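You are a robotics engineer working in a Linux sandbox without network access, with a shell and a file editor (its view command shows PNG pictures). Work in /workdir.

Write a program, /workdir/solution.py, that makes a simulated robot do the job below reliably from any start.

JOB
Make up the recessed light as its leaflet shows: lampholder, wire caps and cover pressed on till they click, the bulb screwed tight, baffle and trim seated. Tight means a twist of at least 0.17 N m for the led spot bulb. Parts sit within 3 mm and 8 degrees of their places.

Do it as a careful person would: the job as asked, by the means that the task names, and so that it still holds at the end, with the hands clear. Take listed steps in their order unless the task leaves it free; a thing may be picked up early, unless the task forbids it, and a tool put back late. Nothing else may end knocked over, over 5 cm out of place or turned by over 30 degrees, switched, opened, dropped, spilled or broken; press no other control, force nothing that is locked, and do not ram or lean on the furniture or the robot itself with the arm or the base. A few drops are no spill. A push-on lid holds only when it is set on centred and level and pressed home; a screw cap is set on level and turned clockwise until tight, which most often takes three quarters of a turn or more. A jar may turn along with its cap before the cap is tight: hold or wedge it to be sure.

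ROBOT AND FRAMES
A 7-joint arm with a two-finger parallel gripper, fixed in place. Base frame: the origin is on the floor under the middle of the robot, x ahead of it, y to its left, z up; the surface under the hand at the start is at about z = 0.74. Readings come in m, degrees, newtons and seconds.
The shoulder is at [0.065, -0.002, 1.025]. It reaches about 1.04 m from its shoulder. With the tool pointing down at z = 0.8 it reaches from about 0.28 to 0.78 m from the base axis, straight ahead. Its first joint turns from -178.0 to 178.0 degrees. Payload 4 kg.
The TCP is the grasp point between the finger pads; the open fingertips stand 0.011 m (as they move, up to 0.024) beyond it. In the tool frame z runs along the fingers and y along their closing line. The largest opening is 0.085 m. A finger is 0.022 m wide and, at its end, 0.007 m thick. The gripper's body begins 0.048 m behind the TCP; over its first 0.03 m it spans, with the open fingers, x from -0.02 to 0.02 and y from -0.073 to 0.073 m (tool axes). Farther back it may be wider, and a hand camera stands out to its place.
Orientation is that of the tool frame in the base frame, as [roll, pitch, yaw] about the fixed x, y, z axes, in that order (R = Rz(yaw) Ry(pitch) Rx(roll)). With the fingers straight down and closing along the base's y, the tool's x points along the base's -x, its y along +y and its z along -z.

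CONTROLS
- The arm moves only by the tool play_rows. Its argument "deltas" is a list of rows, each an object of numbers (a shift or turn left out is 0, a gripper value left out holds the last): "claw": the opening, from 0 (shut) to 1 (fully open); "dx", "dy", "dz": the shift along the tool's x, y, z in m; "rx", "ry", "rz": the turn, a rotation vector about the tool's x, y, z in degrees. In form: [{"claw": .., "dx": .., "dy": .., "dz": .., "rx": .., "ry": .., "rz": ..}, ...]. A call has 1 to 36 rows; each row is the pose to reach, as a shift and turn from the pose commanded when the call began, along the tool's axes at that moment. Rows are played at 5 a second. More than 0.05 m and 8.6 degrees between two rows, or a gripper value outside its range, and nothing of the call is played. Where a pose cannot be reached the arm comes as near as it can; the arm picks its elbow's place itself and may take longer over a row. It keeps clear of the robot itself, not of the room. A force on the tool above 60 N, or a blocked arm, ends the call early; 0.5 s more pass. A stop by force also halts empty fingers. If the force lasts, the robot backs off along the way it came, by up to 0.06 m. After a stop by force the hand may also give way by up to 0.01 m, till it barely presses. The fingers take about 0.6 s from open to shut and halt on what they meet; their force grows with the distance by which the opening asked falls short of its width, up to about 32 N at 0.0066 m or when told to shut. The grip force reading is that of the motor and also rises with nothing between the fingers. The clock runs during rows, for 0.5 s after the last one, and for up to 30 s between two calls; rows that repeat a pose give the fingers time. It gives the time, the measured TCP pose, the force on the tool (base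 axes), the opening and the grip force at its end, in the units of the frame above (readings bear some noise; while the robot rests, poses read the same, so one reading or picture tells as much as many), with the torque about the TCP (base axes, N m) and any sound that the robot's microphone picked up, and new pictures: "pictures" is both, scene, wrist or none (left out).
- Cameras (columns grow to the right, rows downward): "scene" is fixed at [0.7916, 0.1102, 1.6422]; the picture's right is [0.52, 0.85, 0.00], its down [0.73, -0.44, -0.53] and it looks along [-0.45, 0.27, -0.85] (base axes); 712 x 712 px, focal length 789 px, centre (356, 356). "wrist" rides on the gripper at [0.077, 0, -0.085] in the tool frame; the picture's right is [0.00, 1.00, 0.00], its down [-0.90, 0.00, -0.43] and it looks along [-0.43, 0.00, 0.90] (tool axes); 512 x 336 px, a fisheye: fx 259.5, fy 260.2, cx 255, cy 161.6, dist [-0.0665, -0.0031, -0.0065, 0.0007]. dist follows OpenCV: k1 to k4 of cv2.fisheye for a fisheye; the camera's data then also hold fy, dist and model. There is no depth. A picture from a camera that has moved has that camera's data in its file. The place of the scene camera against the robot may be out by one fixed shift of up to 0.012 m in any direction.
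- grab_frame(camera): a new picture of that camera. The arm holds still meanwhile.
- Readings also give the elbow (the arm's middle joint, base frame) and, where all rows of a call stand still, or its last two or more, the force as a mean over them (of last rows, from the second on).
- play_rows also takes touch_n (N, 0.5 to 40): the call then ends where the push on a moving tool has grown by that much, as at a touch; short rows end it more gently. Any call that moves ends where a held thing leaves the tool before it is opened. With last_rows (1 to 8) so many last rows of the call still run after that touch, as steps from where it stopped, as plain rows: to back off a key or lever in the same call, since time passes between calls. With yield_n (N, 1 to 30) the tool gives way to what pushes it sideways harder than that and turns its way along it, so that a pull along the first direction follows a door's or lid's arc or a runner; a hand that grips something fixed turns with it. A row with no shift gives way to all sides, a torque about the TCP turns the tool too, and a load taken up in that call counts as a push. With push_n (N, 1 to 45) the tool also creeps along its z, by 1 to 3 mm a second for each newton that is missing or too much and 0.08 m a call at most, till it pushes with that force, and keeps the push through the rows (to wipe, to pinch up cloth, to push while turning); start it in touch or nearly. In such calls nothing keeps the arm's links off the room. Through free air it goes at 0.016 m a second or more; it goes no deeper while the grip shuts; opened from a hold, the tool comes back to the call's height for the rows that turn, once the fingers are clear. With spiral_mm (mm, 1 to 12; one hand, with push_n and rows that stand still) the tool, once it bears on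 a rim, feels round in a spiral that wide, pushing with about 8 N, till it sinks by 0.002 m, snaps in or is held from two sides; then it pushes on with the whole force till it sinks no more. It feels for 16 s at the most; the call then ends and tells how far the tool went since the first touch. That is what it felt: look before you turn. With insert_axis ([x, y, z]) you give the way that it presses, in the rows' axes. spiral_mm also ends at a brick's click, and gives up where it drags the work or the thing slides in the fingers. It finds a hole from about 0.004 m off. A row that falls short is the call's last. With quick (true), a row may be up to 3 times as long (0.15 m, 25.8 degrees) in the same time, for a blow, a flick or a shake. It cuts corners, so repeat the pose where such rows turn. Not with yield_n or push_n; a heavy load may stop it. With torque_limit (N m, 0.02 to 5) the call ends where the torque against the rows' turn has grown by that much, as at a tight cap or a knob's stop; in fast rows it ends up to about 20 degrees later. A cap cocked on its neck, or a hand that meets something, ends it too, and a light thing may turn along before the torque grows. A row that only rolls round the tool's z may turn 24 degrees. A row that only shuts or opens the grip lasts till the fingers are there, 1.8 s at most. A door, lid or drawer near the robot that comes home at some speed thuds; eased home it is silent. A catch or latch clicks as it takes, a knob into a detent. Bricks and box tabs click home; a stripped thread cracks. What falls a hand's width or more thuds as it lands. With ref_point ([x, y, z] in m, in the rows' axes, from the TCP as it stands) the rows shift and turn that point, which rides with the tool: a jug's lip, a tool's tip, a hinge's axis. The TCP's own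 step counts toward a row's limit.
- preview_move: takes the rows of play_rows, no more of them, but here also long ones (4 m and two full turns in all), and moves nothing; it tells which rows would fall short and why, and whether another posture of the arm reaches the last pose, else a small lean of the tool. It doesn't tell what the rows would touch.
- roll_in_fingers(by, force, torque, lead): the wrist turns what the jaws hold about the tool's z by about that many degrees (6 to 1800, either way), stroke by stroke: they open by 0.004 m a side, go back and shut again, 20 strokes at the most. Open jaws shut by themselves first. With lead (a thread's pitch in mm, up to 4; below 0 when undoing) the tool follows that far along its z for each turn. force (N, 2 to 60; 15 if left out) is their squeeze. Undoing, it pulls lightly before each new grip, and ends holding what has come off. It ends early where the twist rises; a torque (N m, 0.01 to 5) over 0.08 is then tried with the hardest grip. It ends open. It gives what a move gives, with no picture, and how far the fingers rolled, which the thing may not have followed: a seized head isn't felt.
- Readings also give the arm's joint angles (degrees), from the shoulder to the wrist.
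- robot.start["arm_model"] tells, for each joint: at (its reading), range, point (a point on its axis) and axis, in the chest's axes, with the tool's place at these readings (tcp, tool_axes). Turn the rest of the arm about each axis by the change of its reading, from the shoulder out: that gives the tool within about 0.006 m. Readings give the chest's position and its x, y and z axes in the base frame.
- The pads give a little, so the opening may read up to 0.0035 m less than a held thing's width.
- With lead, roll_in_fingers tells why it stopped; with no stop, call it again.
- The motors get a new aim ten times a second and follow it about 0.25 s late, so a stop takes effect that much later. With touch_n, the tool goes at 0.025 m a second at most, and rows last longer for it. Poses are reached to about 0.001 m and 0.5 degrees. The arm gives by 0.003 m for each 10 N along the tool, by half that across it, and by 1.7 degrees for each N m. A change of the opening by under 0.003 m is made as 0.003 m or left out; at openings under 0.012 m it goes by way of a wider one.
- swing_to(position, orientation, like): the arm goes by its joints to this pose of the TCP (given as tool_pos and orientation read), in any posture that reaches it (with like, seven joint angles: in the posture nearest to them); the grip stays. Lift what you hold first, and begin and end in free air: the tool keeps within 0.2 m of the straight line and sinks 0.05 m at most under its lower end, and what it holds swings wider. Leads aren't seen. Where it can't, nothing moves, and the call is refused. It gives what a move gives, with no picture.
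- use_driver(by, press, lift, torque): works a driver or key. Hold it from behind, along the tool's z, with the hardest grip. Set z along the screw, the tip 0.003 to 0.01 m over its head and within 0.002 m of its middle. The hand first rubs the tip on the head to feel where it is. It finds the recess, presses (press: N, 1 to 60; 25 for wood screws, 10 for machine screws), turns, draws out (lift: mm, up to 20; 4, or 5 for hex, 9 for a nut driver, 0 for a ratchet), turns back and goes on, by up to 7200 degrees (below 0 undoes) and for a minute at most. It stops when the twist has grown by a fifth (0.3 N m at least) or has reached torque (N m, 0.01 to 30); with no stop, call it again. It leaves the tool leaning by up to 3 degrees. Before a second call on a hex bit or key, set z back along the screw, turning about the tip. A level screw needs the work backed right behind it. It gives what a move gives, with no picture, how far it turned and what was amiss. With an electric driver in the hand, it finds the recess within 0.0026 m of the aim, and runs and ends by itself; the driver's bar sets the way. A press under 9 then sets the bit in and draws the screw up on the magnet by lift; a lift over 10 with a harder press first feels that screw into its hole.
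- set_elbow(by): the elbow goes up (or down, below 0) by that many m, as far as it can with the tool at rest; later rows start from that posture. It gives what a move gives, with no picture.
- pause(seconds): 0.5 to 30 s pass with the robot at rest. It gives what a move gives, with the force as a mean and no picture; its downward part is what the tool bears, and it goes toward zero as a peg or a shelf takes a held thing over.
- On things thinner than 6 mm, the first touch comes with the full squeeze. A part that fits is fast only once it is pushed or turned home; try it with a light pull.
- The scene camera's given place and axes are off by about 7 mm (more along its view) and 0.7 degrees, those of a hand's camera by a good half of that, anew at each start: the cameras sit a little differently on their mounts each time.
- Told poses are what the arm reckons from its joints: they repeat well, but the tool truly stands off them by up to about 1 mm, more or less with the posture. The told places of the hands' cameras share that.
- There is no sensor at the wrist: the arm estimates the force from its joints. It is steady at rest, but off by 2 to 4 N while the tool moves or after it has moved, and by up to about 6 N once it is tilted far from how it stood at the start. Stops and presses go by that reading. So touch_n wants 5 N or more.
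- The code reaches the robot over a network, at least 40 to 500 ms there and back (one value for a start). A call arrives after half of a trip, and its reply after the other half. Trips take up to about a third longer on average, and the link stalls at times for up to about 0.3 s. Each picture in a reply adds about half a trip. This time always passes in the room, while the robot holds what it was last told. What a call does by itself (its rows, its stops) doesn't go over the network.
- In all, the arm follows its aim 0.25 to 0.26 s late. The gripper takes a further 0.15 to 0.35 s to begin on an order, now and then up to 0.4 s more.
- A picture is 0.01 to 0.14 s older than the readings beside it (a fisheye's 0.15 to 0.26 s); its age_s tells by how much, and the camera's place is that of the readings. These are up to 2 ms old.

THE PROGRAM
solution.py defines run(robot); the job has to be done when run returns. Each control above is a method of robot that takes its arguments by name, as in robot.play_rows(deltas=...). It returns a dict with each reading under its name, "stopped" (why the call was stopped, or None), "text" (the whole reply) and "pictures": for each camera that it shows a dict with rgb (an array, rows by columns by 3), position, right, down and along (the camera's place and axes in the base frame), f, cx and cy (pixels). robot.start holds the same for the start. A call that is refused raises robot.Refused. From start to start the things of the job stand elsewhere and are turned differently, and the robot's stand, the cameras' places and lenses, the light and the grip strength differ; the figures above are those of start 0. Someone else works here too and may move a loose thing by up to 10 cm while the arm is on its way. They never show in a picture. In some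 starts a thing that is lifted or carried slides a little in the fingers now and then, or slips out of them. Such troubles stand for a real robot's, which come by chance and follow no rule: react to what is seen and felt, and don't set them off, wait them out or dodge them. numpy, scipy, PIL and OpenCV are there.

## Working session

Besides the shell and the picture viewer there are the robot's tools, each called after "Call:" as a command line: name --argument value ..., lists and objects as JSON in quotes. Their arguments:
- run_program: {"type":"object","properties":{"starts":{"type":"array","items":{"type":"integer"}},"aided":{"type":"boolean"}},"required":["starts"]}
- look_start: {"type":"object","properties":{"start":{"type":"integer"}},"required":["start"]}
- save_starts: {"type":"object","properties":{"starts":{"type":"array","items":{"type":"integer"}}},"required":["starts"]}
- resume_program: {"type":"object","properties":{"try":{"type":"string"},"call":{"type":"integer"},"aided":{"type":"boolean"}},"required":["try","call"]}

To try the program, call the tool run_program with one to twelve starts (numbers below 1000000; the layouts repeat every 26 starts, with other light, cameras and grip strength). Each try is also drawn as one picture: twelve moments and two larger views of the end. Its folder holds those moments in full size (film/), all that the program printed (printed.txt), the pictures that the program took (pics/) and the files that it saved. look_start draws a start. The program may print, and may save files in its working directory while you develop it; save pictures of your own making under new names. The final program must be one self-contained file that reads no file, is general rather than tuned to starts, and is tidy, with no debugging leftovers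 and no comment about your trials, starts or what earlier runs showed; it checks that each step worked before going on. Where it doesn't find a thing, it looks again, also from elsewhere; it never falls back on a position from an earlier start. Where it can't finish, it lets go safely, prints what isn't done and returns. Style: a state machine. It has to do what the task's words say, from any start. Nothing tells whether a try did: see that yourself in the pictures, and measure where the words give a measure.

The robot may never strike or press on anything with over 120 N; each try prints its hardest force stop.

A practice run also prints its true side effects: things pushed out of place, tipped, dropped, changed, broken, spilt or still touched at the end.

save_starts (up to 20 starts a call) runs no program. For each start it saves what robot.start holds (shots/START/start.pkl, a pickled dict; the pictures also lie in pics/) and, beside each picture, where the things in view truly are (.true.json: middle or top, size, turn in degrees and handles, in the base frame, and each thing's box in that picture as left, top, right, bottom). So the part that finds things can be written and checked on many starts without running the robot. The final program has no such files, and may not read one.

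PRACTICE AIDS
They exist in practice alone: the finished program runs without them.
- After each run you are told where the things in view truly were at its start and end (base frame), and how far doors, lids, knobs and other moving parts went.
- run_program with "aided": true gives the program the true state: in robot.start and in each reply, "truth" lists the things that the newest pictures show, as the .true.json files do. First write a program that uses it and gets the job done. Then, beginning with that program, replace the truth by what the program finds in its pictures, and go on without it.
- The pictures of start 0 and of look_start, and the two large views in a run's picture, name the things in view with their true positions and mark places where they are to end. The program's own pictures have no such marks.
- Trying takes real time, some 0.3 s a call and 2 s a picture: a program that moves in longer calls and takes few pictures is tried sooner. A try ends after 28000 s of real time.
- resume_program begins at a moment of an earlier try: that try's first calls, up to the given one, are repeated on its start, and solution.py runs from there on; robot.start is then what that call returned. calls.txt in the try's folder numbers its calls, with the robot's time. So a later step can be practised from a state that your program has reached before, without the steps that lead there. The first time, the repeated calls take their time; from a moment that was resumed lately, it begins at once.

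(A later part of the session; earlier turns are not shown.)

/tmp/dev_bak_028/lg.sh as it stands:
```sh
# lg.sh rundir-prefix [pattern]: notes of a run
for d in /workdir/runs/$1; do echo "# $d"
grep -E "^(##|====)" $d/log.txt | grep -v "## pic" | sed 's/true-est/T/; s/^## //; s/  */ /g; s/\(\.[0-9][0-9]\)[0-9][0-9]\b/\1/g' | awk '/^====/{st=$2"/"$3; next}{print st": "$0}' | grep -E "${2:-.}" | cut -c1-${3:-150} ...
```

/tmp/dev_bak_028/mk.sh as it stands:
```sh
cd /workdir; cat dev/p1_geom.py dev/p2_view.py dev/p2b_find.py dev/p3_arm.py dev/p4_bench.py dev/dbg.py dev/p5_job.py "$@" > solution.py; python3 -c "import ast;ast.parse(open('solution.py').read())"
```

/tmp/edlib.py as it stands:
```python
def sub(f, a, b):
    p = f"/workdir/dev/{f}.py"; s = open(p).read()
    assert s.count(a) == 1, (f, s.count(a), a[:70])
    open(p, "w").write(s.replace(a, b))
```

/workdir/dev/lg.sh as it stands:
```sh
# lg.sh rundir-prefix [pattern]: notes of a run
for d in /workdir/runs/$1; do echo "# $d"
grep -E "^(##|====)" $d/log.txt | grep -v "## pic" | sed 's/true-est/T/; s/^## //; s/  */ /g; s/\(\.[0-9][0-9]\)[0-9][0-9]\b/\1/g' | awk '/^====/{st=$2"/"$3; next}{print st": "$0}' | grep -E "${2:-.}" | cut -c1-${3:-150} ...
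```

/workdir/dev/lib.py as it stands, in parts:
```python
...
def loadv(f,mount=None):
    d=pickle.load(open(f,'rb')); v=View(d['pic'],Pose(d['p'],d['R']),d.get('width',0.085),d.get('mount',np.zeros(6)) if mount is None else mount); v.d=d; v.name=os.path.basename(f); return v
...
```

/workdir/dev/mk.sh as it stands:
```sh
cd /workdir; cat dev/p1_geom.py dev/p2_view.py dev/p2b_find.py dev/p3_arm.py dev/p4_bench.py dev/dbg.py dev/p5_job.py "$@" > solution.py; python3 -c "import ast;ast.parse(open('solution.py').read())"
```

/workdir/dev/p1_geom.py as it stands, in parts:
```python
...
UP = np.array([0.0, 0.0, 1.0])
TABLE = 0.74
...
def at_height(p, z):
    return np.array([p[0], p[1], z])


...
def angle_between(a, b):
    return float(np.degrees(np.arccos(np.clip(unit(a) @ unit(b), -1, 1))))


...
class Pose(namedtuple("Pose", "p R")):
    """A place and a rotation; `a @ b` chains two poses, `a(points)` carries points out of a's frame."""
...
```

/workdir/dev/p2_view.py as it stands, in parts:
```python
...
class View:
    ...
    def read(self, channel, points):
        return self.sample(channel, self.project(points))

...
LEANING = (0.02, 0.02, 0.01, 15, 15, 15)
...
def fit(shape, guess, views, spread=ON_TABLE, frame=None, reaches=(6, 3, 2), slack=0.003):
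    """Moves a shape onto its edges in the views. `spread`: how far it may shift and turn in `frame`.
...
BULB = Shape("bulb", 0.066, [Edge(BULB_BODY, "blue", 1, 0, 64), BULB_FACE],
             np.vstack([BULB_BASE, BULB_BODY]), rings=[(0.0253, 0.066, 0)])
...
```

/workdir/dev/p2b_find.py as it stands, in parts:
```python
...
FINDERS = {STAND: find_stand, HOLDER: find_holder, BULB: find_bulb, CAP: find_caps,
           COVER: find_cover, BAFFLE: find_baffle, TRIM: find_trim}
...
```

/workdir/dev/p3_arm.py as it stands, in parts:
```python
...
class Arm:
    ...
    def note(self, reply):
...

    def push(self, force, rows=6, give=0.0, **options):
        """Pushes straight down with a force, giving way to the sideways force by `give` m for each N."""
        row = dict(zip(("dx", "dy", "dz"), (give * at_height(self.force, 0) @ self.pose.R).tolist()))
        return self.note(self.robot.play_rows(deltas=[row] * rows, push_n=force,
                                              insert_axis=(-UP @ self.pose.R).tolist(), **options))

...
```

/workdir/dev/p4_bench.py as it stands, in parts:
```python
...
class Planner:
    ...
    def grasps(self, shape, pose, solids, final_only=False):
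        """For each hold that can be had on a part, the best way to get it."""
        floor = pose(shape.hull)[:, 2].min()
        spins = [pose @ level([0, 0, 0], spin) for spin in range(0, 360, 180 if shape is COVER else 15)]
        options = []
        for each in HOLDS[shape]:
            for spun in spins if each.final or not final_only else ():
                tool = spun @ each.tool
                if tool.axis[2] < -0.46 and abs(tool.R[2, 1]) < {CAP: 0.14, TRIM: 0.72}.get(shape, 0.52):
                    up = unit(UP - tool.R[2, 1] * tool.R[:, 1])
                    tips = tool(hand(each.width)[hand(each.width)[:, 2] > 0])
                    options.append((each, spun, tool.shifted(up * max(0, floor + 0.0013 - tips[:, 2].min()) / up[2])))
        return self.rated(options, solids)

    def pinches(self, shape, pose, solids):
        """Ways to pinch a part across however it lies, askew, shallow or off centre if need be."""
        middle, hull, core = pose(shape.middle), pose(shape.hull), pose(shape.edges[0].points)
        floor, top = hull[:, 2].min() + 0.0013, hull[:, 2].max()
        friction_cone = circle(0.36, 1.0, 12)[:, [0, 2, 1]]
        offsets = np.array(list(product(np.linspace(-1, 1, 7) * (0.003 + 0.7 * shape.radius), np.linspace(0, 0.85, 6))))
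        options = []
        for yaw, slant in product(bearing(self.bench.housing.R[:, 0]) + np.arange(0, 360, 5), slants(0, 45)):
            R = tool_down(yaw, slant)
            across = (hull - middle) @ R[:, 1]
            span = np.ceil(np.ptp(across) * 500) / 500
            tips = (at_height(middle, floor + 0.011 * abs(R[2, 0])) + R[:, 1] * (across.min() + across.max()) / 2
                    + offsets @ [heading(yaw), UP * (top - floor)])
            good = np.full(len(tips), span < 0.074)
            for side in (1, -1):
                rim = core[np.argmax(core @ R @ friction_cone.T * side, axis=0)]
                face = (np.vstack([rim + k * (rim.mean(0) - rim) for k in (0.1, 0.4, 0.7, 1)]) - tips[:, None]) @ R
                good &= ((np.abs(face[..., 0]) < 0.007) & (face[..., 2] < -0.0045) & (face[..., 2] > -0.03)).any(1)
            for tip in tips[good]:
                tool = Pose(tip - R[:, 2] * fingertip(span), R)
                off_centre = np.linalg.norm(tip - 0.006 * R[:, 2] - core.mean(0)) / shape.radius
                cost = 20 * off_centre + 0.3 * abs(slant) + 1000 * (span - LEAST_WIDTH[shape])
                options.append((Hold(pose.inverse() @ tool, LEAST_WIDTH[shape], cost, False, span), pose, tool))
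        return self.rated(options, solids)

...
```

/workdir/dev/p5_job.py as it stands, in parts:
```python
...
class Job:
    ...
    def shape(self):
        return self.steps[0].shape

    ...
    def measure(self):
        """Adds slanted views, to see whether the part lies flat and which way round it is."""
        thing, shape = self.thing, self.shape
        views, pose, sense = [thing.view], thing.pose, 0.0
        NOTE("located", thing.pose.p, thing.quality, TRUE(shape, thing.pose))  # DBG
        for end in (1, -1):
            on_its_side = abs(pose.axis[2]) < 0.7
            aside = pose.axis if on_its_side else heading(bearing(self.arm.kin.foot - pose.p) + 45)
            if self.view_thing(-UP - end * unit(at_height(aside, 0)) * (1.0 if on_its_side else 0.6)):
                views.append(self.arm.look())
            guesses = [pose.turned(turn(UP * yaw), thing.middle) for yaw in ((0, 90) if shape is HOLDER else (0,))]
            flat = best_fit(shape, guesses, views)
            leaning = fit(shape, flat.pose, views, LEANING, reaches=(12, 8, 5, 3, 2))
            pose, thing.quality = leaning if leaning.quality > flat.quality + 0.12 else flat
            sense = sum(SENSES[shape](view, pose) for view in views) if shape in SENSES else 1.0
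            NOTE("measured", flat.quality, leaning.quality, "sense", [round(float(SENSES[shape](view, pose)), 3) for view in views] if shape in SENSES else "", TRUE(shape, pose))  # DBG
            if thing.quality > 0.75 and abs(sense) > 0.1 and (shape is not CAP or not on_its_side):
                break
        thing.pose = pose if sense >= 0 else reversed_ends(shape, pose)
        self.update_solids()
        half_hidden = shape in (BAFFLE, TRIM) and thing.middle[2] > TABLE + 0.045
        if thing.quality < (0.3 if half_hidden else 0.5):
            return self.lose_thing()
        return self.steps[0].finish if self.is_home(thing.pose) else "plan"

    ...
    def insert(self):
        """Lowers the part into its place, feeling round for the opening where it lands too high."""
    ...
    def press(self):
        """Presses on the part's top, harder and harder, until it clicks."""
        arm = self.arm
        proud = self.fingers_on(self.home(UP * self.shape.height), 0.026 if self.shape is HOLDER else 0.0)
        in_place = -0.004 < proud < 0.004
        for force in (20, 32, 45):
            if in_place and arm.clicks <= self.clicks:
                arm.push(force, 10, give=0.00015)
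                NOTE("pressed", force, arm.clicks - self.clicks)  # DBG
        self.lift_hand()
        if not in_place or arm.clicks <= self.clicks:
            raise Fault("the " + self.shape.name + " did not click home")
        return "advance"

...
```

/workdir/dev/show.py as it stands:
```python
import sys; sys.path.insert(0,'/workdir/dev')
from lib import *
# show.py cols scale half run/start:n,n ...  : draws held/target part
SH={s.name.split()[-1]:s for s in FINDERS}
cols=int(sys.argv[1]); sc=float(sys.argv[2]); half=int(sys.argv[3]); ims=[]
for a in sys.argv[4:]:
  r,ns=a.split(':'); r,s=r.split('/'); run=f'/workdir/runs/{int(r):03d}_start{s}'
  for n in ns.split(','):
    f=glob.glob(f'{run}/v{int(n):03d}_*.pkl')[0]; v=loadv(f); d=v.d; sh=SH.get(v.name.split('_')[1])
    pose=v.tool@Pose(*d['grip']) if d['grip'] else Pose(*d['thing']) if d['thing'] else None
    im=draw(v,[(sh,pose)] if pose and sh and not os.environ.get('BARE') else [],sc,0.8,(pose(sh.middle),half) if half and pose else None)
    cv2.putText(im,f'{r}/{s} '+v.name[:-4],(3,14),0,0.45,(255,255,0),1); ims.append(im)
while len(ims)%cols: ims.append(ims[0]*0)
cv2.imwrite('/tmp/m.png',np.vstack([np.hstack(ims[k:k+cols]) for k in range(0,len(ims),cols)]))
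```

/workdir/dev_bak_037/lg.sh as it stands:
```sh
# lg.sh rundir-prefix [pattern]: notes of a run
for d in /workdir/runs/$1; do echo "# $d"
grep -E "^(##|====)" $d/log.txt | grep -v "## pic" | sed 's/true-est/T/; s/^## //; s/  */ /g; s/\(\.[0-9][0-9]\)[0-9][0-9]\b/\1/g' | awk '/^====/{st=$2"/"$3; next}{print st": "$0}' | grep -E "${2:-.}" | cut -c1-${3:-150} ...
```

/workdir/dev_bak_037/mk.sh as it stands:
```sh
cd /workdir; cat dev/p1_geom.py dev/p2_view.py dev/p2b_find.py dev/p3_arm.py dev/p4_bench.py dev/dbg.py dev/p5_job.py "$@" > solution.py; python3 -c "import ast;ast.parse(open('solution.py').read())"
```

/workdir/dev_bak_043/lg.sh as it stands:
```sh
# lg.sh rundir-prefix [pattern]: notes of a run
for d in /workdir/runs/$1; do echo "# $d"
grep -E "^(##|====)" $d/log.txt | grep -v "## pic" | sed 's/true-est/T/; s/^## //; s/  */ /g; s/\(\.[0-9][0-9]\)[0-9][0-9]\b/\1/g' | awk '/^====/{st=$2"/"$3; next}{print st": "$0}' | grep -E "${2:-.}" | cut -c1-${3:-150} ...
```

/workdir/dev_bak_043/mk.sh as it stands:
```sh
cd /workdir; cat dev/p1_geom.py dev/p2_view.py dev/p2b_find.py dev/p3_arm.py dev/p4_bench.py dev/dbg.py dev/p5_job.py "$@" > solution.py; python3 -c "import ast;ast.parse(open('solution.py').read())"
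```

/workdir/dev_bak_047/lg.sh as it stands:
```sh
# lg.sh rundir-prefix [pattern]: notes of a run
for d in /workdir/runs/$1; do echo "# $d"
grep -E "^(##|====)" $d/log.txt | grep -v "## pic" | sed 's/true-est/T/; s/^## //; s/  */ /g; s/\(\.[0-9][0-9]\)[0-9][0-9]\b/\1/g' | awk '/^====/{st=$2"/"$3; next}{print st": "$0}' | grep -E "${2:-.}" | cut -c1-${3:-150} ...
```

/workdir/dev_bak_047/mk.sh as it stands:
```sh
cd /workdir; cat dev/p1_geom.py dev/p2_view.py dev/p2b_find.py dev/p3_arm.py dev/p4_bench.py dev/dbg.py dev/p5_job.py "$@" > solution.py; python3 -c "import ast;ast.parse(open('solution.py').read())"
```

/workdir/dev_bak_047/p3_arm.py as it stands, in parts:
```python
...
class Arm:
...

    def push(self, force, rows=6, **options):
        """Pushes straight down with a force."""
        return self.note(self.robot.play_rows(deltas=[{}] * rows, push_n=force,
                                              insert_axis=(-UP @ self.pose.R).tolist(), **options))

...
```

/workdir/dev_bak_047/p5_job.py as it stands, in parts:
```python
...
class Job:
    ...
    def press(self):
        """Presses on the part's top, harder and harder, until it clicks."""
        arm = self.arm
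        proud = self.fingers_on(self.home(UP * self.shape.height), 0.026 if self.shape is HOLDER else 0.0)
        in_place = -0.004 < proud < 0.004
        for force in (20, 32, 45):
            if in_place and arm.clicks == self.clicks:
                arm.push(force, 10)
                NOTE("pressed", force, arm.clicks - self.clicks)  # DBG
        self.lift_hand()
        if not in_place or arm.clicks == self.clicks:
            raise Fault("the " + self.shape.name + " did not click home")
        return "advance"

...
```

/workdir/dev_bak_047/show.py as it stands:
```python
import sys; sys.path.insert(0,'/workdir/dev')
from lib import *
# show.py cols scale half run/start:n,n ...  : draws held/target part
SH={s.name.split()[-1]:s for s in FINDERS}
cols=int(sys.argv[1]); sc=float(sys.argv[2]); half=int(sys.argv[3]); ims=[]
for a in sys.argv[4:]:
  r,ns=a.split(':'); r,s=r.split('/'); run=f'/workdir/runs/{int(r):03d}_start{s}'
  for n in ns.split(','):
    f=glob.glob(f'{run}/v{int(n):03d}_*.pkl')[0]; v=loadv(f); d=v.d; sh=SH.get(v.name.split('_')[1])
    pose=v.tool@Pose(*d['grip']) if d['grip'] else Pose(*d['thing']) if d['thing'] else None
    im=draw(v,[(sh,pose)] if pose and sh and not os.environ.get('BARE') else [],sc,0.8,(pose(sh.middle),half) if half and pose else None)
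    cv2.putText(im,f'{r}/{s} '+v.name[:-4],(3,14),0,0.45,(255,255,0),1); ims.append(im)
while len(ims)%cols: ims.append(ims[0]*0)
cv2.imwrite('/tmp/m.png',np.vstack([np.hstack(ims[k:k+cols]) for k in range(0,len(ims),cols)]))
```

```bash
cd /workdir; cat > /tmp/ed.py <<'EOF'
exec(open('/tmp/edlib.py').read())
sub("p3_arm", '''    def push(self, force, rows=6, give=0.0, **options):
        """Pushes straight down with a force, giving way to the sideways force by `give` m for each N."""
        row = dict(zip(("dx", "dy", "dz"), (give * at_height(self.force, 0) @ self.pose.R).tolist()))
        return self.note(self.robot.play_rows(deltas=[row] * rows, push_n=force,
''', '''    def push(self, force, rows=6, **options):
        """Pushes straight down with a force."""
        return self.note(self.robot.play_rows(deltas=[{}] * rows, push_n=force,
''')
sub("p5_job", "arm.push(force, 10, give=0.00015)", "arm.push(force, 10)")
EOF
python3 /tmp/ed.py; grep -n "\.force" dev/p[1-5]*.py
cat > dev/ev14.py <<'EOF'
# flat against leaning fits, with truth
import sys; sys.path.insert(0,'/workdir/dev')
from lib import *
SH={s.name.split()[-1]:s for s in FINDERS}; KEY={'lampholder':'lampholder','bulb':'bulb','cap':'cap','cover':'cover','baffle':'baffle','trim':'ring'}
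for part in sys.argv[1:]:
  rows=[]
  for f in sorted(glob.glob(f'/workdir/runs/0[34][3-9]_*/v*_{part}_measure.pkl')):
    n=int(os.path.basename(f)[1:4]); g=glob.glob(os.path.dirname(f)+f'/v{n-1:03d}_{part}_locate.pkl')
    if not g: continue
    try: a,b=loadv(g[0]),loadv(f)
    except Exception: continue
    if not b.d.get('truth') or b.d.get('thing') is None: continue
    sh=SH[part]; pose=Pose(*b.d['thing']); T=[t for t in b.d['truth'] if KEY[part] in t['name']]
    if not T: continue
    t=min(T,key=lambda t:np.linalg.norm(pose(sh.middle)-t['centre']))
    flat=fit(sh,pose,[a,b]); lean=fit(sh,flat.pose,[a,b],LEANING,reaches=(12,8,5,3,2))
    e=lambda F:(np.linalg.norm(F.pose(sh.middle)-t['centre'])*1000,angle_between(F.pose.axis,UP)-t['tilt'])
    rows.append((f[14:28],flat.quality,lean.quality,angle_between(flat.pose.axis,lean.pose.axis),*e(flat),*e(lean)))
  R=np.array([r[1:] for r in rows]); print(part,len(R),'median err flat %.1f mm %.1f deg; lean %.1f mm %.1f deg'%tuple(np.median(np.abs(R[:,3:]),0)))
  for r in rows:
    if r[2]-r[1]>0.03 and (r[3]>4 or r[4]>3): print('  %s q %.2f %.2f diff %.1f | flat %.1f %.1f | lean %.1f %.1f'%r)
EOF
python3 dev/ev14.py bulb lampholder cover; python3 dev/show.py 3 2 170 49/187:14,15,16,17,18,19 2>&1 | tail -1; ls runs/049_start187/*bulb* | head -3
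```

```text
dev/p3_arm.py:141:        self.force = np.array(reply["force"])
bulb 101 median err flat 1.7 mm 0.0 deg; lean 1.1 mm 0.4 deg
  035_start25/v0 q 0.64 0.96 diff 10.5 | flat 2.2 -11.0 | lean 0.7 -0.6
  037_start103/v q 0.63 0.95 diff 9.9 | flat 2.1 -11.0 | lean 1.6 -1.1
  037_start104/v q 0.77 0.91 diff 0.2 | flat 3.3 0.0 | lean 2.9 0.2
  037_start109/v q 0.78 0.92 diff 11.7 | flat 6.2 11.0 | lean 1.1 -0.7
  044_start159/v q 0.74 0.95 diff 2.3 | flat 3.1 0.0 | lean 2.1 0.4
  044_start159/v q 0.82 0.99 diff 0.4 | flat 3.5 0.0 | lean 2.5 0.4
  044_start159/v q 0.82 0.99 diff 0.3 | flat 3.5 0.0 | lean 2.5 0.3
  044_start159/v q 0.80 0.99 diff 0.3 | flat 3.4 0.0 | lean 2.6 0.2
  044_start159/v q 0.81 0.99 diff 0.3 | flat 3.6 0.0 | lean 2.6 0.2
  044_start159/v q 0.85 0.97 diff 0.6 | flat 3.4 0.0 | lean 2.4 0.5
  044_start159/v q 0.78 0.99 diff 0.3 | flat 3.4 0.0 | lean 2.3 0.3
  044_start159/v q 0.86 0.98 diff 0.4 | flat 3.4 0.0 | lean 2.5 0.4
  044_start161/v q 0.66 0.87 diff 12.0 | flat 6.1 11.0 | lean 2.1 -1.0
  049_start187/v q 0.81 0.93 diff 11.4 | flat 6.2 11.0 | lean 1.5 -0.4
lampholder 114 median err flat 0.7 mm 0.0 deg; lean 1.7 mm 1.7 deg
  035_start2/v02 q 0.65 0.76 diff 4.9 | flat 0.5 -0.0 | lean 1.9 -4.9
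  036_start1/v02 q 0.63 0.73 diff 5.0 | flat 0.4 -0.0 | lean 2.4 -5.0
  036_start21/v0 q 0.61 0.92 diff 0.3 | flat 4.5 -0.0 | lean 2.8 -0.2
  036_start6/v02 q 0.67 0.76 diff 4.5 | flat 0.4 -0.0 | lean 2.0 -4.5
  037_start100/v q 0.67 0.75 diff 4.7 | flat 1.4 -0.0 | lean 1.9 -4.7
  037_start100/v q 0.67 0.75 diff 4.7 | flat 2.1 -0.0 | lean 1.5 -4.7
  037_start100/v q 0.74 0.79 diff 5.6 | flat 1.2 -0.0 | lean 2.0 5.5
  044_start161/v q 0.62 0.69 diff 4.7 | flat 0.7 -0.0 | lean 2.2 -4.6
  044_start163/v q 0.84 0.88 diff 4.6 | flat 2.3 1.8 | lean 1.4 -2.8
  044_start165/v q 0.66 0.72 diff 4.2 | flat 1.7 -0.0 | lean 2.9 -4.2
  044_start166/v q 0.69 0.83 diff 4.7 | flat 0.5 -0.0 | lean 4.1 -4.7
cover 48 median err flat 0.9 mm 0.0 deg; lean 1.0 mm 0.9 deg
runs/049_start187/v015_bulb_locate.pkl
runs/049_start187/v016_bulb_measure.pkl
runs/049_start187/v017_bulb_pick.pkl
```

View /tmp/m.png

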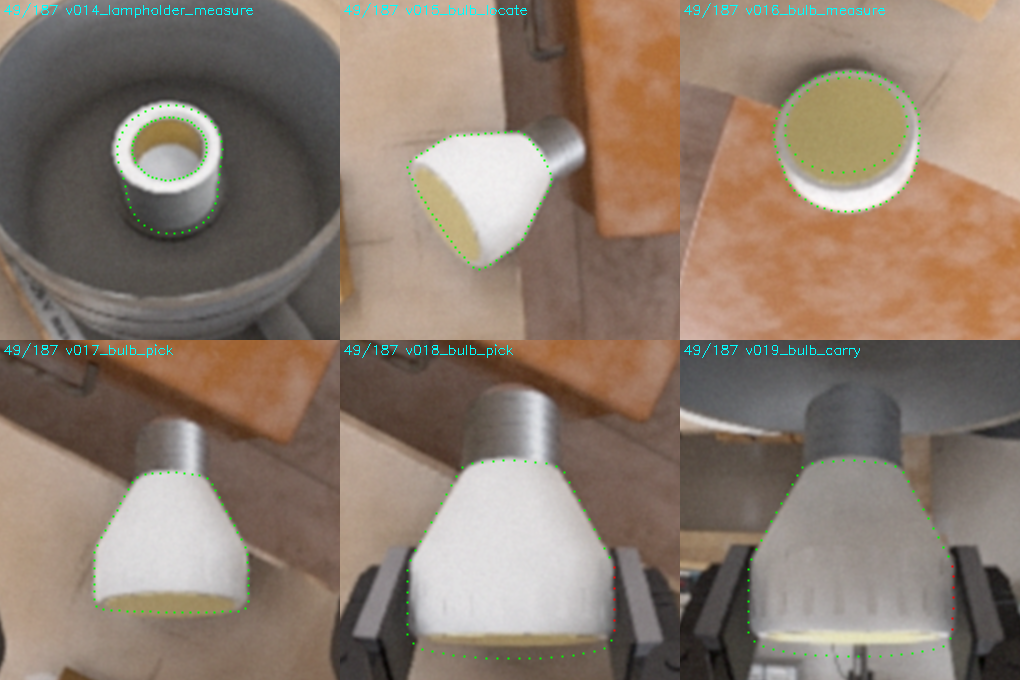

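```bash
cd /workdir; cat > /tmp/ed.py <<'EOF'
exec(open('/tmp/edlib.py').read())
sub("p3_arm", '''        self.force = np.array(reply["force"])
''', '')
sub("p5_job", "leaning if leaning.quality > flat.quality + 0.12 else flat", "leaning if leaning.quality > flat.quality + 0.12 * (shape is not BULB) else flat")
sub("p4_bench", '''        floor = pose(shape.hull)[:, 2].min()
''', '''        floor = max(pose(shape.hull)[:, 2].min(), TABLE)
''')
sub("p4_bench", "floor, top = hull[:, 2].min() + 0.0013, hull[:, 2].max()", "floor, top = max(hull[:, 2].min(), TABLE) + 0.0013, hull[:, 2].max()")
EOF
python3 /tmp/ed.py; sh dev/mk.sh
```

```text
(no output)
```

Call:
run_program --starts '[192,193,194,195,196,197,198,199,200,201,210,213]'

```text
start 192: the program ran to its end; ended at 989 s after 409 calls; force stops 0; side effects: none; picture: runs/050_start192/film.png
truly, at the start (base frame, m): light baffle middle [0.265, 0.516, 0.758], turned -14.0 degrees; light trim ring middle [0.315, 0.726, 0.749], turned -134.0 degrees; porcelain lampholder middle [0.419, 0.331, 0.759], turned -101.0 degrees; led spot bulb middle [0.529, 0.288, 0.76], turned 84.0 degrees; push-on wire cap middle [0.563, 0.117, 0.747], turned -155.0 degrees; push-on wire cap middle [0.374, 0.415, 0.747], turned 75.0 degrees; push-on wire cap middle [0.578, 0.236, 0.747], turned 149.0 degrees; splice cover middle [0.629, 0.348, 0.745], turned 15.0 degrees
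truly, at the end (base frame, m): light baffle middle [0.445, 0.503, 0.826], turned -48.0 degrees; light trim ring middle [0.445, 0.502, 0.846], turned -130.0 degrees; porcelain lampholder middle [0.446, 0.502, 0.781], turned -117.0 degrees; led spot bulb middle [0.446, 0.502, 0.812], turned -64.0 degrees; splice cover middle [0.529, 0.418, 0.799], turned -45.0 degrees; recessed light leaflet middle [0.64, 0.741, 0.873], turned -44.0 degrees
The light is made up.

start 193: the program ran to its end; ended at 1041 s after 421 calls; force stops 0; side effects: none; picture: runs/050_start193/film.png
truly, at the start (base frame, m): light baffle middle [0.188, 0.464, 0.758], turned 10.0 degrees; light trim ring middle [0.291, 0.681, 0.749], turned -41.0 degrees; porcelain lampholder middle [0.62, 0.36, 0.759], turned 60.0 degrees; led spot bulb middle [0.423, 0.191, 0.76], turned 128.0 degrees; push-on wire cap middle [0.566, 0.498, 0.747], turned 40.0 degrees; push-on wire cap middle [0.47, 0.612, 0.747], turned 111.0 degrees; push-on wire cap middle [0.423, 0.271, 0.747], turned -64.0 degrees; splice cover middle [0.734, 0.287, 0.745], turned -42.0 degrees
truly, at the end (base frame, m): light baffle middle [0.411, 0.467, 0.826], turned -10.0 degrees; light trim ring middle [0.411, 0.467, 0.846], turned -85.0 degrees; porcelain lampholder middle [0.41, 0.467, 0.781], turned 60.0 degrees; led spot bulb middle [0.41, 0.467, 0.812], turned 171.0 degrees; splice cover middle [0.494, 0.383, 0.799], turned -45.0 degrees; recessed light leaflet middle [0.576, 0.705, 0.873], turned -47.0 degrees
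cap/locate t282: not where it was 1.0000 [0.4698 0.6115 0.747 ] no truth
The light is made up.

start 194: the program ran to its end; ended at 1346 s after 518 calls; force stops 0; side effects: none; picture: runs/050_start194/film.png
truly, at the start (base frame, m): light baffle middle [0.177, 0.56, 0.758], turned 68.0 degrees; light trim ring middle [0.309, 0.705, 0.749], turned 46.0 degrees; porcelain lampholder middle [0.526, 0.071, 0.759], turned -79.0 degrees; led spot bulb middle [0.371, 0.358, 0.76], turned 129.0 degrees; push-on wire cap middle [0.563, 0.444, 0.747], turned 109.0 degrees; push-on wire cap middle [0.396, 0.281, 0.747], turned 33.0 degrees; push-on wire cap middle [0.679, 0.18, 0.747], turned 78.0 degrees; splice cover middle [0.748, 0.39, 0.745], turned 9.0 degrees
truly, at the end (base frame, m): light baffle middle [0.411, 0.467, 0.826], turned 27.0 degrees; light trim ring middle [0.411, 0.467, 0.846], turned 61.0 degrees; porcelain lampholder middle [0.41, 0.467, 0.781], turned -4.0 degrees; led spot bulb middle [0.41, 0.467, 0.812], turned -121.0 degrees; splice cover middle [0.494, 0.383, 0.799], turned -45.0 degrees; recessed light leaflet middle [0.61, 0.684, 0.873], turned -43.0 degrees
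lampholder/pick t55: moved? 0.1042
lampholder/locate t59: not where it was 0.8646 [0.5262 0.0701 0.759 ] no truth
cap/pick t641: FAULT the fingers met something beside the wire cap
baffle/carry t1118: FAULT the baffle has turned too far in the fingers
The light is made up.

start 195: the program ran to its end; ended at 1141 s after 509 calls; force stops 0; side effects: none; picture: runs/050_start195/film.png
truly, at the start (base frame, m): light baffle middle [0.072, 0.656, 0.758], turned -165.0 degrees; light trim ring middle [0.235, 0.804, 0.749], turned -162.0 degrees; porcelain lampholder middle [0.213, 0.589, 0.759], turned 153.0 degrees; led spot bulb middle [0.237, 0.469, 0.76], turned 14.0 degrees; push-on wire cap middle [0.43, 0.252, 0.747], turned -159.0 degrees; push-on wire cap middle [0.521, 0.471, 0.747], turned 29.0 degrees; push-on wire cap middle [0.331, 0.483, 0.747], turned 19.0 degrees; splice cover middle [0.458, 0.379, 0.745], turned -76.0 degrees
truly, at the end (base frame, m): light baffle middle [0.34, 0.607, 0.826], turned -156.0 degrees; light trim ring middle [0.34, 0.608, 0.846], turned -162.0 degrees; porcelain lampholder middle [0.339, 0.608, 0.781], turned 126.0 degrees; led spot bulb middle [0.339, 0.608, 0.812], turned -12.0 degrees; splice cover middle [0.423, 0.525, 0.799], turned -45.0 degrees; recessed light leaflet middle [0.646, 0.75, 0.873], turned -47.0 degrees
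bulb/insert t146: spiral 21.9575
bulb/carry t154: FAULT the bulb slipped out of the fingers
bulb/examine t169: examined 0.8490 [-0.0255  0.0067  0.0738] no truth
bulb/pick t242: moved? 0.0000
bulb/locate t246: not where it was 1.0000 [0.2427 0.4923 0.7605] no truth
cover/carry t904: FAULT the cover slipped out of the fingers
cover/examine t916: examined 0.9549 [ 0.238  -0.0673  0.0046] no truth
The light is made up.

start 196: the program ran to its end; ended at 960 s after 409 calls; force stops 0; side effects: none; picture: runs/050_start196/film.png
truly, at the start (base frame, m): light baffle middle [0.071, 0.52, 0.758], turned -9.0 degrees; light trim ring middle [0.202, 0.666, 0.749], turned -131.0 degrees; porcelain lampholder middle [0.186, 0.446, 0.759], turned 57.0 degrees; led spot bulb middle [0.256, 0.332, 0.76], turned -112.0 degrees; push-on wire cap middle [0.601, 0.386, 0.747], turned -4.0 degrees; push-on wire cap middle [0.468, 0.473, 0.747], turned -168.0 degrees; push-on wire cap middle [0.449, 0.124, 0.747], turned -5.0 degrees; splice cover middle [0.452, 0.33, 0.745], turned -100.0 degrees
truly, at the end (base frame, m): light baffle middle [0.305, 0.502, 0.826], turned -53.0 degrees; light trim ring middle [0.305, 0.502, 0.846], turned -116.0 degrees; porcelain lampholder middle [0.304, 0.502, 0.781], turned 27.0 degrees; led spot bulb middle [0.304, 0.502, 0.812], turned -99.0 degrees; splice cover middle [0.388, 0.419, 0.799], turned -44.0 degrees; recessed light leaflet middle [0.543, 0.655, 0.873], turned -40.0 degrees
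cap/pick t316: moved? 0.0000
cap/locate t327: not where it was 0.6667 [0.4681 0.4729 0.747 ] no truth
The light is made up.

start 197: the program ran to its end; ended at 1145 s after 436 calls; force stops 0; side effects: none; picture: runs/050_start197/film.png
truly, at the start (base frame, m): light baffle middle [0.422, 0.153, 0.758], turned 59.0 degrees; light trim ring middle [0.625, 0.143, 0.749], turned -14.0 degrees; porcelain lampholder middle [0.467, -0.288, 0.759], turned -174.0 degrees; led spot bulb middle [0.43, -0.114, 0.76], turned -101.0 degrees; push-on wire cap middle [0.67, -0.054, 0.747], turned 42.0 degrees; push-on wire cap middle [0.445, -0.48, 0.747], turned -103.0 degrees; push-on wire cap middle [0.587, -0.428, 0.747], turned -137.0 degrees; splice cover middle [0.57, -0.329, 0.745], turned 169.0 degrees
truly, at the end (base frame, m): light baffle middle [0.57, -0.111, 0.826], turned -2.0 degrees; light trim ring middle [0.571, -0.111, 0.846], turned -58.0 degrees; porcelain lampholder middle [0.57, -0.11, 0.781], turned -159.0 degrees; led spot bulb middle [0.57, -0.11, 0.812], turned -149.0 degrees; splice cover middle [0.57, -0.228, 0.799], turned -90.0 degrees; recessed light leaflet middle [0.867, -0.04, 0.873], turned -91.0 degrees
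cover/locate t898: not where it was 0.9149 [ 0.5691 -0.3289  0.7455] no truth
The light is made up.

start 198: the program ran to its end; ended at 897 s after 388 calls; force stops 0; side effects: none; picture: runs/050_start198/film.png
truly, at the start (base frame, m): light baffle middle [0.251, 0.439, 0.758], turned -95.0 degrees; light trim ring middle [0.348, 0.613, 0.749], turned -44.0 degrees; porcelain lampholder middle [0.341, 0.264, 0.759], turned -75.0 degrees; led spot bulb middle [0.495, 0.231, 0.76], turned -162.0 degrees; push-on wire cap middle [0.563, 0.074, 0.747], turned 53.0 degrees; push-on wire cap middle [0.485, 0.103, 0.747], turned 22.0 degrees; push-on wire cap middle [0.637, 0.434, 0.747], turned -157.0 degrees; splice cover middle [0.757, 0.241, 0.745], turned 159.0 degrees
truly, at the end (base frame, m): light baffle middle [0.445, 0.431, 0.826], turned -125.0 degrees; light trim ring middle [0.444, 0.431, 0.846], turned -43.0 degrees; porcelain lampholder middle [0.446, 0.431, 0.781], turned -29.0 degrees; led spot bulb middle [0.446, 0.431, 0.812], turned -74.0 degrees; splice cover middle [0.529, 0.348, 0.799], turned 135.0 degrees; recessed light leaflet middle [0.715, 0.579, 0.873], turned -47.0 degrees
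The light is made up.

start 199: the program ran to its end; ended at 1020 s after 426 calls; force stops 0; side effects: none; picture: runs/050_start199/film.png
truly, at the start (base frame, m): light baffle middle [0.14, 0.523, 0.758], turned -68.0 degrees; light trim ring middle [0.265, 0.661, 0.749], turned 142.0 degrees; porcelain lampholder middle [0.544, 0.464, 0.759], turned 39.0 degrees; led spot bulb middle [0.26, 0.35, 0.76], turned -126.0 degrees; push-on wire cap middle [0.342, 0.277, 0.747], turned -153.0 degrees; push-on wire cap middle [0.591, 0.357, 0.747], turned -109.0 degrees; push-on wire cap middle [0.366, 0.245, 0.747], turned -149.0 degrees; splice cover middle [0.614, 0.258, 0.745], turned -127.0 degrees
truly, at the end (base frame, m): light baffle middle [0.375, 0.431, 0.826], turned -112.0 degrees; light trim ring middle [0.374, 0.432, 0.846], turned 94.0 degrees; porcelain lampholder middle [0.375, 0.431, 0.781], turned 84.0 degrees; led spot bulb middle [0.375, 0.431, 0.812], turned 163.0 degrees; splice cover middle [0.458, 0.348, 0.799], turned 135.0 degrees; recessed light leaflet middle [0.623, 0.605, 0.873], turned -42.0 degrees
cap/carry t367: FAULT the wire cap slipped out of the fingers
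cap/examine t385: examined 1.0000 [ 0.2212 -0.0549  0.0055] no truth
cover/insert t825: spiral 7.9012
The light is made up.

start 200: the program ran to its end; ended at 954 s after 417 calls; force stops 0; side effects: none; picture: runs/050_start200/film.png
truly, at the start (base frame, m): light baffle middle [0.154, 0.557, 0.758], turned -46.0 degrees; light trim ring middle [0.27, 0.773, 0.749], turned 41.0 degrees; porcelain lampholder middle [0.589, 0.356, 0.759], turned 177.0 degrees; led spot bulb middle [0.507, 0.123, 0.76], turned -15.0 degrees; push-on wire cap middle [0.32, 0.369, 0.747], turned 49.0 degrees; push-on wire cap middle [0.69, 0.316, 0.747], turned 98.0 degrees; push-on wire cap middle [0.582, 0.211, 0.747], turned -127.0 degrees; splice cover middle [0.501, 0.285, 0.745], turned -30.0 degrees
truly, at the end (base frame, m): light baffle middle [0.374, 0.501, 0.826], turned -71.0 degrees; light trim ring middle [0.374, 0.501, 0.846], turned -20.0 degrees; porcelain lampholder middle [0.375, 0.502, 0.781], turned -139.0 degrees; led spot bulb middle [0.375, 0.502, 0.812], turned -59.0 degrees; splice cover middle [0.458, 0.419, 0.799], turned -45.0 degrees; recessed light leaflet middle [0.573, 0.637, 0.873], turned -44.0 degrees
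baffle/pick t797: moved? 0.0804
baffle/locate t800: not where it was 0.8167 [0.1532 0.5574 0.7585] no truth
The light is made up.

start 201: the program ran to its end; ended at 926 s after 429 calls; force stops 0; side effects: none; picture: runs/050_start201/film.png
truly, at the start (base frame, m): light baffle middle [0.304, 0.304, 0.758], turned -56.0 degrees; light trim ring middle [0.388, 0.469, 0.749], turned -51.0 degrees; porcelain lampholder middle [0.536, 0.415, 0.759], turned 124.0 degrees; led spot bulb middle [0.692, 0.28, 0.76], turned 32.0 degrees; push-on wire cap middle [0.78, 0.165, 0.747], turned 18.0 degrees; push-on wire cap middle [0.577, 0.088, 0.747], turned 7.0 degrees; push-on wire cap middle [0.546, 0.046, 0.747], turned -11.0 degrees; splice cover middle [0.466, 0.134, 0.745], turned -109.0 degrees
truly, at the end (base frame, m): light baffle middle [0.481, 0.325, 0.826], turned -86.0 degrees; light trim ring middle [0.481, 0.325, 0.846], turned -51.0 degrees; porcelain lampholder middle [0.481, 0.325, 0.781], turned 135.0 degrees; led spot bulb middle [0.481, 0.325, 0.812], turned 32.0 degrees; splice cover middle [0.564, 0.242, 0.799], turned -45.0 degrees; recessed light leaflet middle [0.731, 0.483, 0.873], turned -37.0 degrees
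cap/carry t275: FAULT the wire cap slipped out of the fingers
cap/examine t298: examined 1.0000 [ 0.2141 -0.0386  0.0066] no truth
cap/insert t526: spiral 3.0942
The light is made up.

start 210: the program ran to its end; ended at 901 s after 422 calls; force stops 0; side effects: none; picture: runs/050_start210/film.png
truly, at the start (base frame, m): light baffle middle [0.149, 0.545, 0.758], turned 163.0 degrees; light trim ring middle [0.272, 0.752, 0.749], turned 129.0 degrees; porcelain lampholder middle [0.253, 0.456, 0.759], turned -54.0 degrees; led spot bulb middle [0.612, 0.337, 0.76], turned 72.0 degrees; push-on wire cap middle [0.31, 0.417, 0.747], turned -164.0 degrees; push-on wire cap middle [0.417, 0.21, 0.747], turned -22.0 degrees; push-on wire cap middle [0.543, 0.416, 0.747], turned 139.0 degrees; splice cover middle [0.456, 0.367, 0.745], turned 163.0 degrees
truly, at the end (base frame, m): light baffle middle [0.34, 0.537, 0.826], turned 138.0 degrees; light trim ring middle [0.34, 0.536, 0.846], turned 94.0 degrees; porcelain lampholder middle [0.34, 0.537, 0.781], turned -85.0 degrees; led spot bulb middle [0.34, 0.537, 0.812], turned -55.0 degrees; splice cover middle [0.423, 0.454, 0.799], turned 135.0 degrees; recessed light leaflet middle [0.592, 0.737, 0.873], turned -47.0 degrees
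cover/draw_out t708: draw out -0.0037
The light is made up.

start 213: the program ran to its end; ended at 950 s after 401 calls; force stops 0; side effects: none; picture: runs/050_start213/film.png
truly, at the start (base frame, m): light baffle middle [0.184, 0.524, 0.758], turned 89.0 degrees; light trim ring middle [0.297, 0.7, 0.749], turned 142.0 degrees; porcelain lampholder middle [0.58, 0.477, 0.759], turned -11.0 degrees; led spot bulb middle [0.629, 0.089, 0.755], turned -42.0 degrees; push-on wire cap middle [0.481, 0.257, 0.747], turned -103.0 degrees; push-on wire cap middle [0.325, 0.335, 0.747], turned 145.0 degrees; push-on wire cap middle [0.423, 0.293, 0.747], turned -64.0 degrees; splice cover middle [0.778, 0.396, 0.745], turned 167.0 degrees
truly, at the end (base frame, m): light baffle middle [0.41, 0.467, 0.826], turned 59.0 degrees; light trim ring middle [0.411, 0.467, 0.846], turned 157.0 degrees; porcelain lampholder middle [0.41, 0.467, 0.781], turned -28.0 degrees; led spot bulb middle [0.41, 0.467, 0.812], turned -46.0 degrees; splice cover middle [0.494, 0.383, 0.799], turned 135.0 degrees; recessed light leaflet middle [0.611, 0.675, 0.873], turned -46.0 degrees
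lampholder/pick t67: moved? 0.0729
lampholder/locate t70: not where it was 0.8333 [0.5802 0.4772 0.759 ] no truth
The light is made up.
```

```bash
cd /workdir; sh dev/lg.sh "050_start195" "^bulb" 170 | head -24; grep -n -A8 "==== bulb insert" runs/050_start195/log.txt | head -12 | cut -c1-250 | sed 's/| q: \[[^]]*\]//'; sh dev/lg.sh "050_start194" "^baffle" 170 | head -30; sh dev/lg.sh "050*" "low swing" 130; grep -c leant runs/050*/log.txt | tr '\n' ' '; grep -h "refused" runs/050*/log.txt | wc -l
```

```text
# /workdir/runs/050_start195
bulb/measure: located [0.26 0.47 0.75] 0.87 no truth
bulb/measure: measured 0.90 0.95 sense no truth
bulb/plan: move True 20.64 15.04 tool [0.21 0.46 0.77] [ 0.34 0.084 -0.93] w 0.05 0.00 0.00 to [0.34 0.60 0.789 ] [0. 0. 1.]
bulb/pick: pre q 1.00 [-0.076 -0.27 0. ] no truth
bulb/pick: grip q 0.73 moved [-0. -0.36 0.60] 0.00 no truth
bulb/carry: way 22 0.10
bulb/carry: grip q 0.27 moved [-0. 0.93 1.96] 0.00 no truth
bulb/carry: swung q 0.45 0.01 6.93
bulb/carry: swung q 0.57 0.02 16.25
bulb/insert: landed 21.92
bulb/insert: pushed 21.95
bulb/insert: grip q 0.32 moved [-0. 0.61 1.32] 0.00 no truth
bulb/insert: !! spiral 21.95
bulb/insert: spiralled 16.47
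bulb/carry: way 2 0.09
bulb/carry: !! FAULT the bulb slipped out of the fingers
bulb/examine: !! examined 0.84 [-0.02 0.00 0.07] no truth
bulb/measure: located [0.343 0.60 0.82] 0.84 no truth
bulb/measure: measured 0.69 0.69 sense no truth
bulb/measure: measured 0.71 0.72 sense no truth
bulb/plan: move False 146.66 44.19 tool [0.33 0.61 0.83] [ 0.19 -0.09 -0.97] w 0.02 0.00 0.00 to [0.22 0.51 0.75] [ 0.73 -0.61 0.27]
bulb/pick: pre q 0.82 [-0.29 -0.57 0. ] no truth
bulb/pick: grip q 0.45 moved [-0. -0.19 -1.06] 0.00 no truth
103:==== bulb insert
104-t: 143.0 | p: [0.347 0.6045 0.8726] | o: [179.8 54.1 -29.9] | force: [0.4 -0.4 3.2] | torque: [-0.33 -0.32 0.35] | width: 0.0445  | stopped in row 7: TOUCH
105-t: 144.3 | p: [0.3469 0.6041 0.8726] | o: [-179.7 54.1 -30.0] | force: [-0.3 -0.7 2.6] | torque: [-0.38 -0.15 0.26] | width: 0.0445  | stopped in row 3: TOUCH
106-## landed 21.9277
107-t: 146.3 | p: [0.3471 0.604 0.8726] | o: [-179.7 54.3 -29.8] | force: [-0.2 -1.0 5.5] | torque: [-0.36 -0.09 0.28] | width: 0.0445 
108-## pushed 21.9575
109-## pic v018_bulb_insert.pkl
110-## grip q 0.3235 moved [-0.      0.6163  1.3242] 0.0000 no truth
111-## !! spiral 21.9575
--
221:==== bulb insert
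222-t: 278.8 | p: [0.3354 0.604 0.8653] | o: [179.8 33.9 -135.0] | force: [0.8 -0.2 2.8] | torque: [-0.03 0.51 0.04] | width: 0.0493 
# /workdir/runs/050_start194
baffle/measure: located [0.17 0.56 0.74 ] 1.00 no truth
baffle/measure: measured 0.99 1.00 sense no truth
baffle/plan: move True 13.36 0.00 tool [0.19 0.49 0.78] [ 0. 0. -1.] w 0.00 0.00 0.00 to [0.41 0.46 0.80] [0. 0. 1.]
baffle/pick: pre q 1.00 [-0.34 0.63 0. ] no truth
baffle/pick: grip q 0.43 moved [-0. -0.29 2.883 ] 0.00 no truth
baffle/carry: way 21 0.11
baffle/carry: grip q 0.51 moved [-0. -0.53 2.585 ] 0.00 no truth
baffle/carry: swung q 0.88 0.00 0.52
baffle/carry: swung q 0.88 0.00 0.52
baffle/carry: slid 2.6 mm 0.0 deg no truth
baffle/carry: !! FAULT the baffle has turned too far in the fingers
baffle/recover: grip q 0.49 moved [-0. 0.08 -1.46] 0.00 no truth
baffle/recover: swung q 0.87 0.00 0.20
baffle/recover: swung q 0.87 0.00 0.20
baffle/carry: way 20 0.12
baffle/carry: grip q 0.54 moved [ 0. -0.07 -0.44] 0.00 no truth
baffle/carry: swung q 1.00 0.00 0.83
baffle/carry: swung q 1.00 0.00 0.83
baffle/set_down: landed -2.36
baffle/measure: located [0.19 0.55 0.74 ] 1.00 no truth
baffle/measure: route [0, 3, 1]
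baffle/measure: measured 0.97 0.99 sense no truth
baffle/plan: move True 13.32 0.00 tool [0.19 0.48 0.78] [ 0. 0. -1.] w 0.00 0.00 0.00 to [0.41 0.46 0.80] [0. 0. 1.]
baffle/pick: pre q 1.00 [-0.31 0.73 0. ] no truth
baffle/pick: grip q 0.60 moved [ 0. -0.68 1.247 ] 0.00 no truth
baffle/carry: way 20 0.11
baffle/carry: grip q 0.53 moved [ 0. -0.06 -0.782 ] 0.00 no truth
baffle/carry: swung q 0.89 0.00 0.40
baffle/carry: swung q 0.89 0.00 0.40
# /workdir/runs/050_start192
cap/carry: low swing 6 [0.025 0.02 0.02 0.02 0.025 0.03]
cap/carry: low swing 12 [0.04 0.04 0.04 0.04 0.04 0.045 0.04 0.04 0.04 0.04 0.04 0.02]
# /workdir/runs/050_start193
# /workdir/runs/050_start194
bulb/carry: low swing 8 [0.113 0.11 0.11 0.11 0.11 0.10 0.10 0.094 ]
cap/carry: low swing 10 [0.05 0.05 0.05 0.05 0.04 0.027 0.025 0.02 0.02 0.03]
# /workdir/runs/050_start195
# /workdir/runs/050_start196
cap/carry: low swing 10 [0.04 0.04 0.04 0.03 0.02 0.026 0.025 0.02 0.02 0.03]
# /workdir/runs/050_start197
bulb/carry: low swing 6 [0.10 0.11 0.11 0.115 0.11 0.11]
# /workdir/runs/050_start198
# /workdir/runs/050_start199
cap/carry: low swing 6 [0.04 0.03 0.032 0.02 0.02 0.02]
# /workdir/runs/050_start200
cap/carry: low swing 8 [0.02 0.02 0.02 0.026 0.02 0.02 0.025 0.03]
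# /workdir/runs/050_start201
cap/carry: low swing 11 [0.04 0.04 0.04 0.02 0.02 0.025 0.02 0.02 0.02 0.02 0.02]
# /workdir/runs/050_start210
# /workdir/runs/050_start213
cap/carry: low swing 8 [0.02 0.02 0.03 0.038 0.03 0.03 0.03 0.027 ]
cover/carry: low swing 8 [0.03 0.03 0.02 0.025 0.04 0.077 0.10 0.11]
runs/050_start192/log.txt:0 runs/050_start193/log.txt:0 runs/050_start194/log.txt:0 runs/050_start195/log.txt:0 runs/050_start196/log.txt:0 runs/050_start197/log.txt:0 runs/050_start198/log.txt:0 runs/050_start199/log.txt:0 runs/050_start200/log.txt:0 runs/050_start201/log.txt:0 runs/050_start210/log.txt:0 runs/050_start213/log.txt:0 0
```

```bash
cd /workdir && ls dev && cat dev/final.sh && cat dev/mk.sh && wc -l dev/p*.py dev/dbg.py
```

```text
D.pkl
W.pkl
base.py
dbg.py
ev1.py
ev10.py
ev11.py
ev12.py
ev13.py
ev14.py
ev2.py
ev3.py
ev4.py
ev4b.py
ev5.py
ev6.py
ev7.py
ev8.py
ev9.py
final.sh
lg.sh
lib.py
loss.py
loss2.py
mc.py
meas.py
meas3.py
mk.sh
mont.py
only.sh
p1_geom.py
p2_view.py
p2b_find.py
p3_arm.py
p4_bench.py
p5_job.py
show.py
slides.py
t1.py
way.py
x1.py
x2.py
x3.py
x4.py
x5.py
x6.py
x7.py
x8.py
x9.py
xlib.py
y1.py
y2.py
y3.py
cd /workdir; cat dev/p1_geom.py dev/p2_view.py dev/p2b_find.py dev/p3_arm.py dev/p4_bench.py | grep -v '# DBG$' > solution.py
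printf '\n' >> solution.py; grep -v '# DBG$' dev/p5_job.py >> solution.py
python3 -c "import ast;ast.parse(open('solution.py').read())"
cd /workdir; cat dev/p1_geom.py dev/p2_view.py dev/p2b_find.py dev/p3_arm.py dev/p4_bench.py dev/dbg.py dev/p5_job.py "$@" > solution.py; python3 -c "import ast;ast.parse(open('solution.py').read())"
   165 dev/p1_geom.py
   307 dev/p2_view.py
   303 dev/p2b_find.py
   349 dev/p3_arm.py
   445 dev/p4_bench.py
   566 dev/p5_job.py
    48 dev/dbg.py
  2183 total
```

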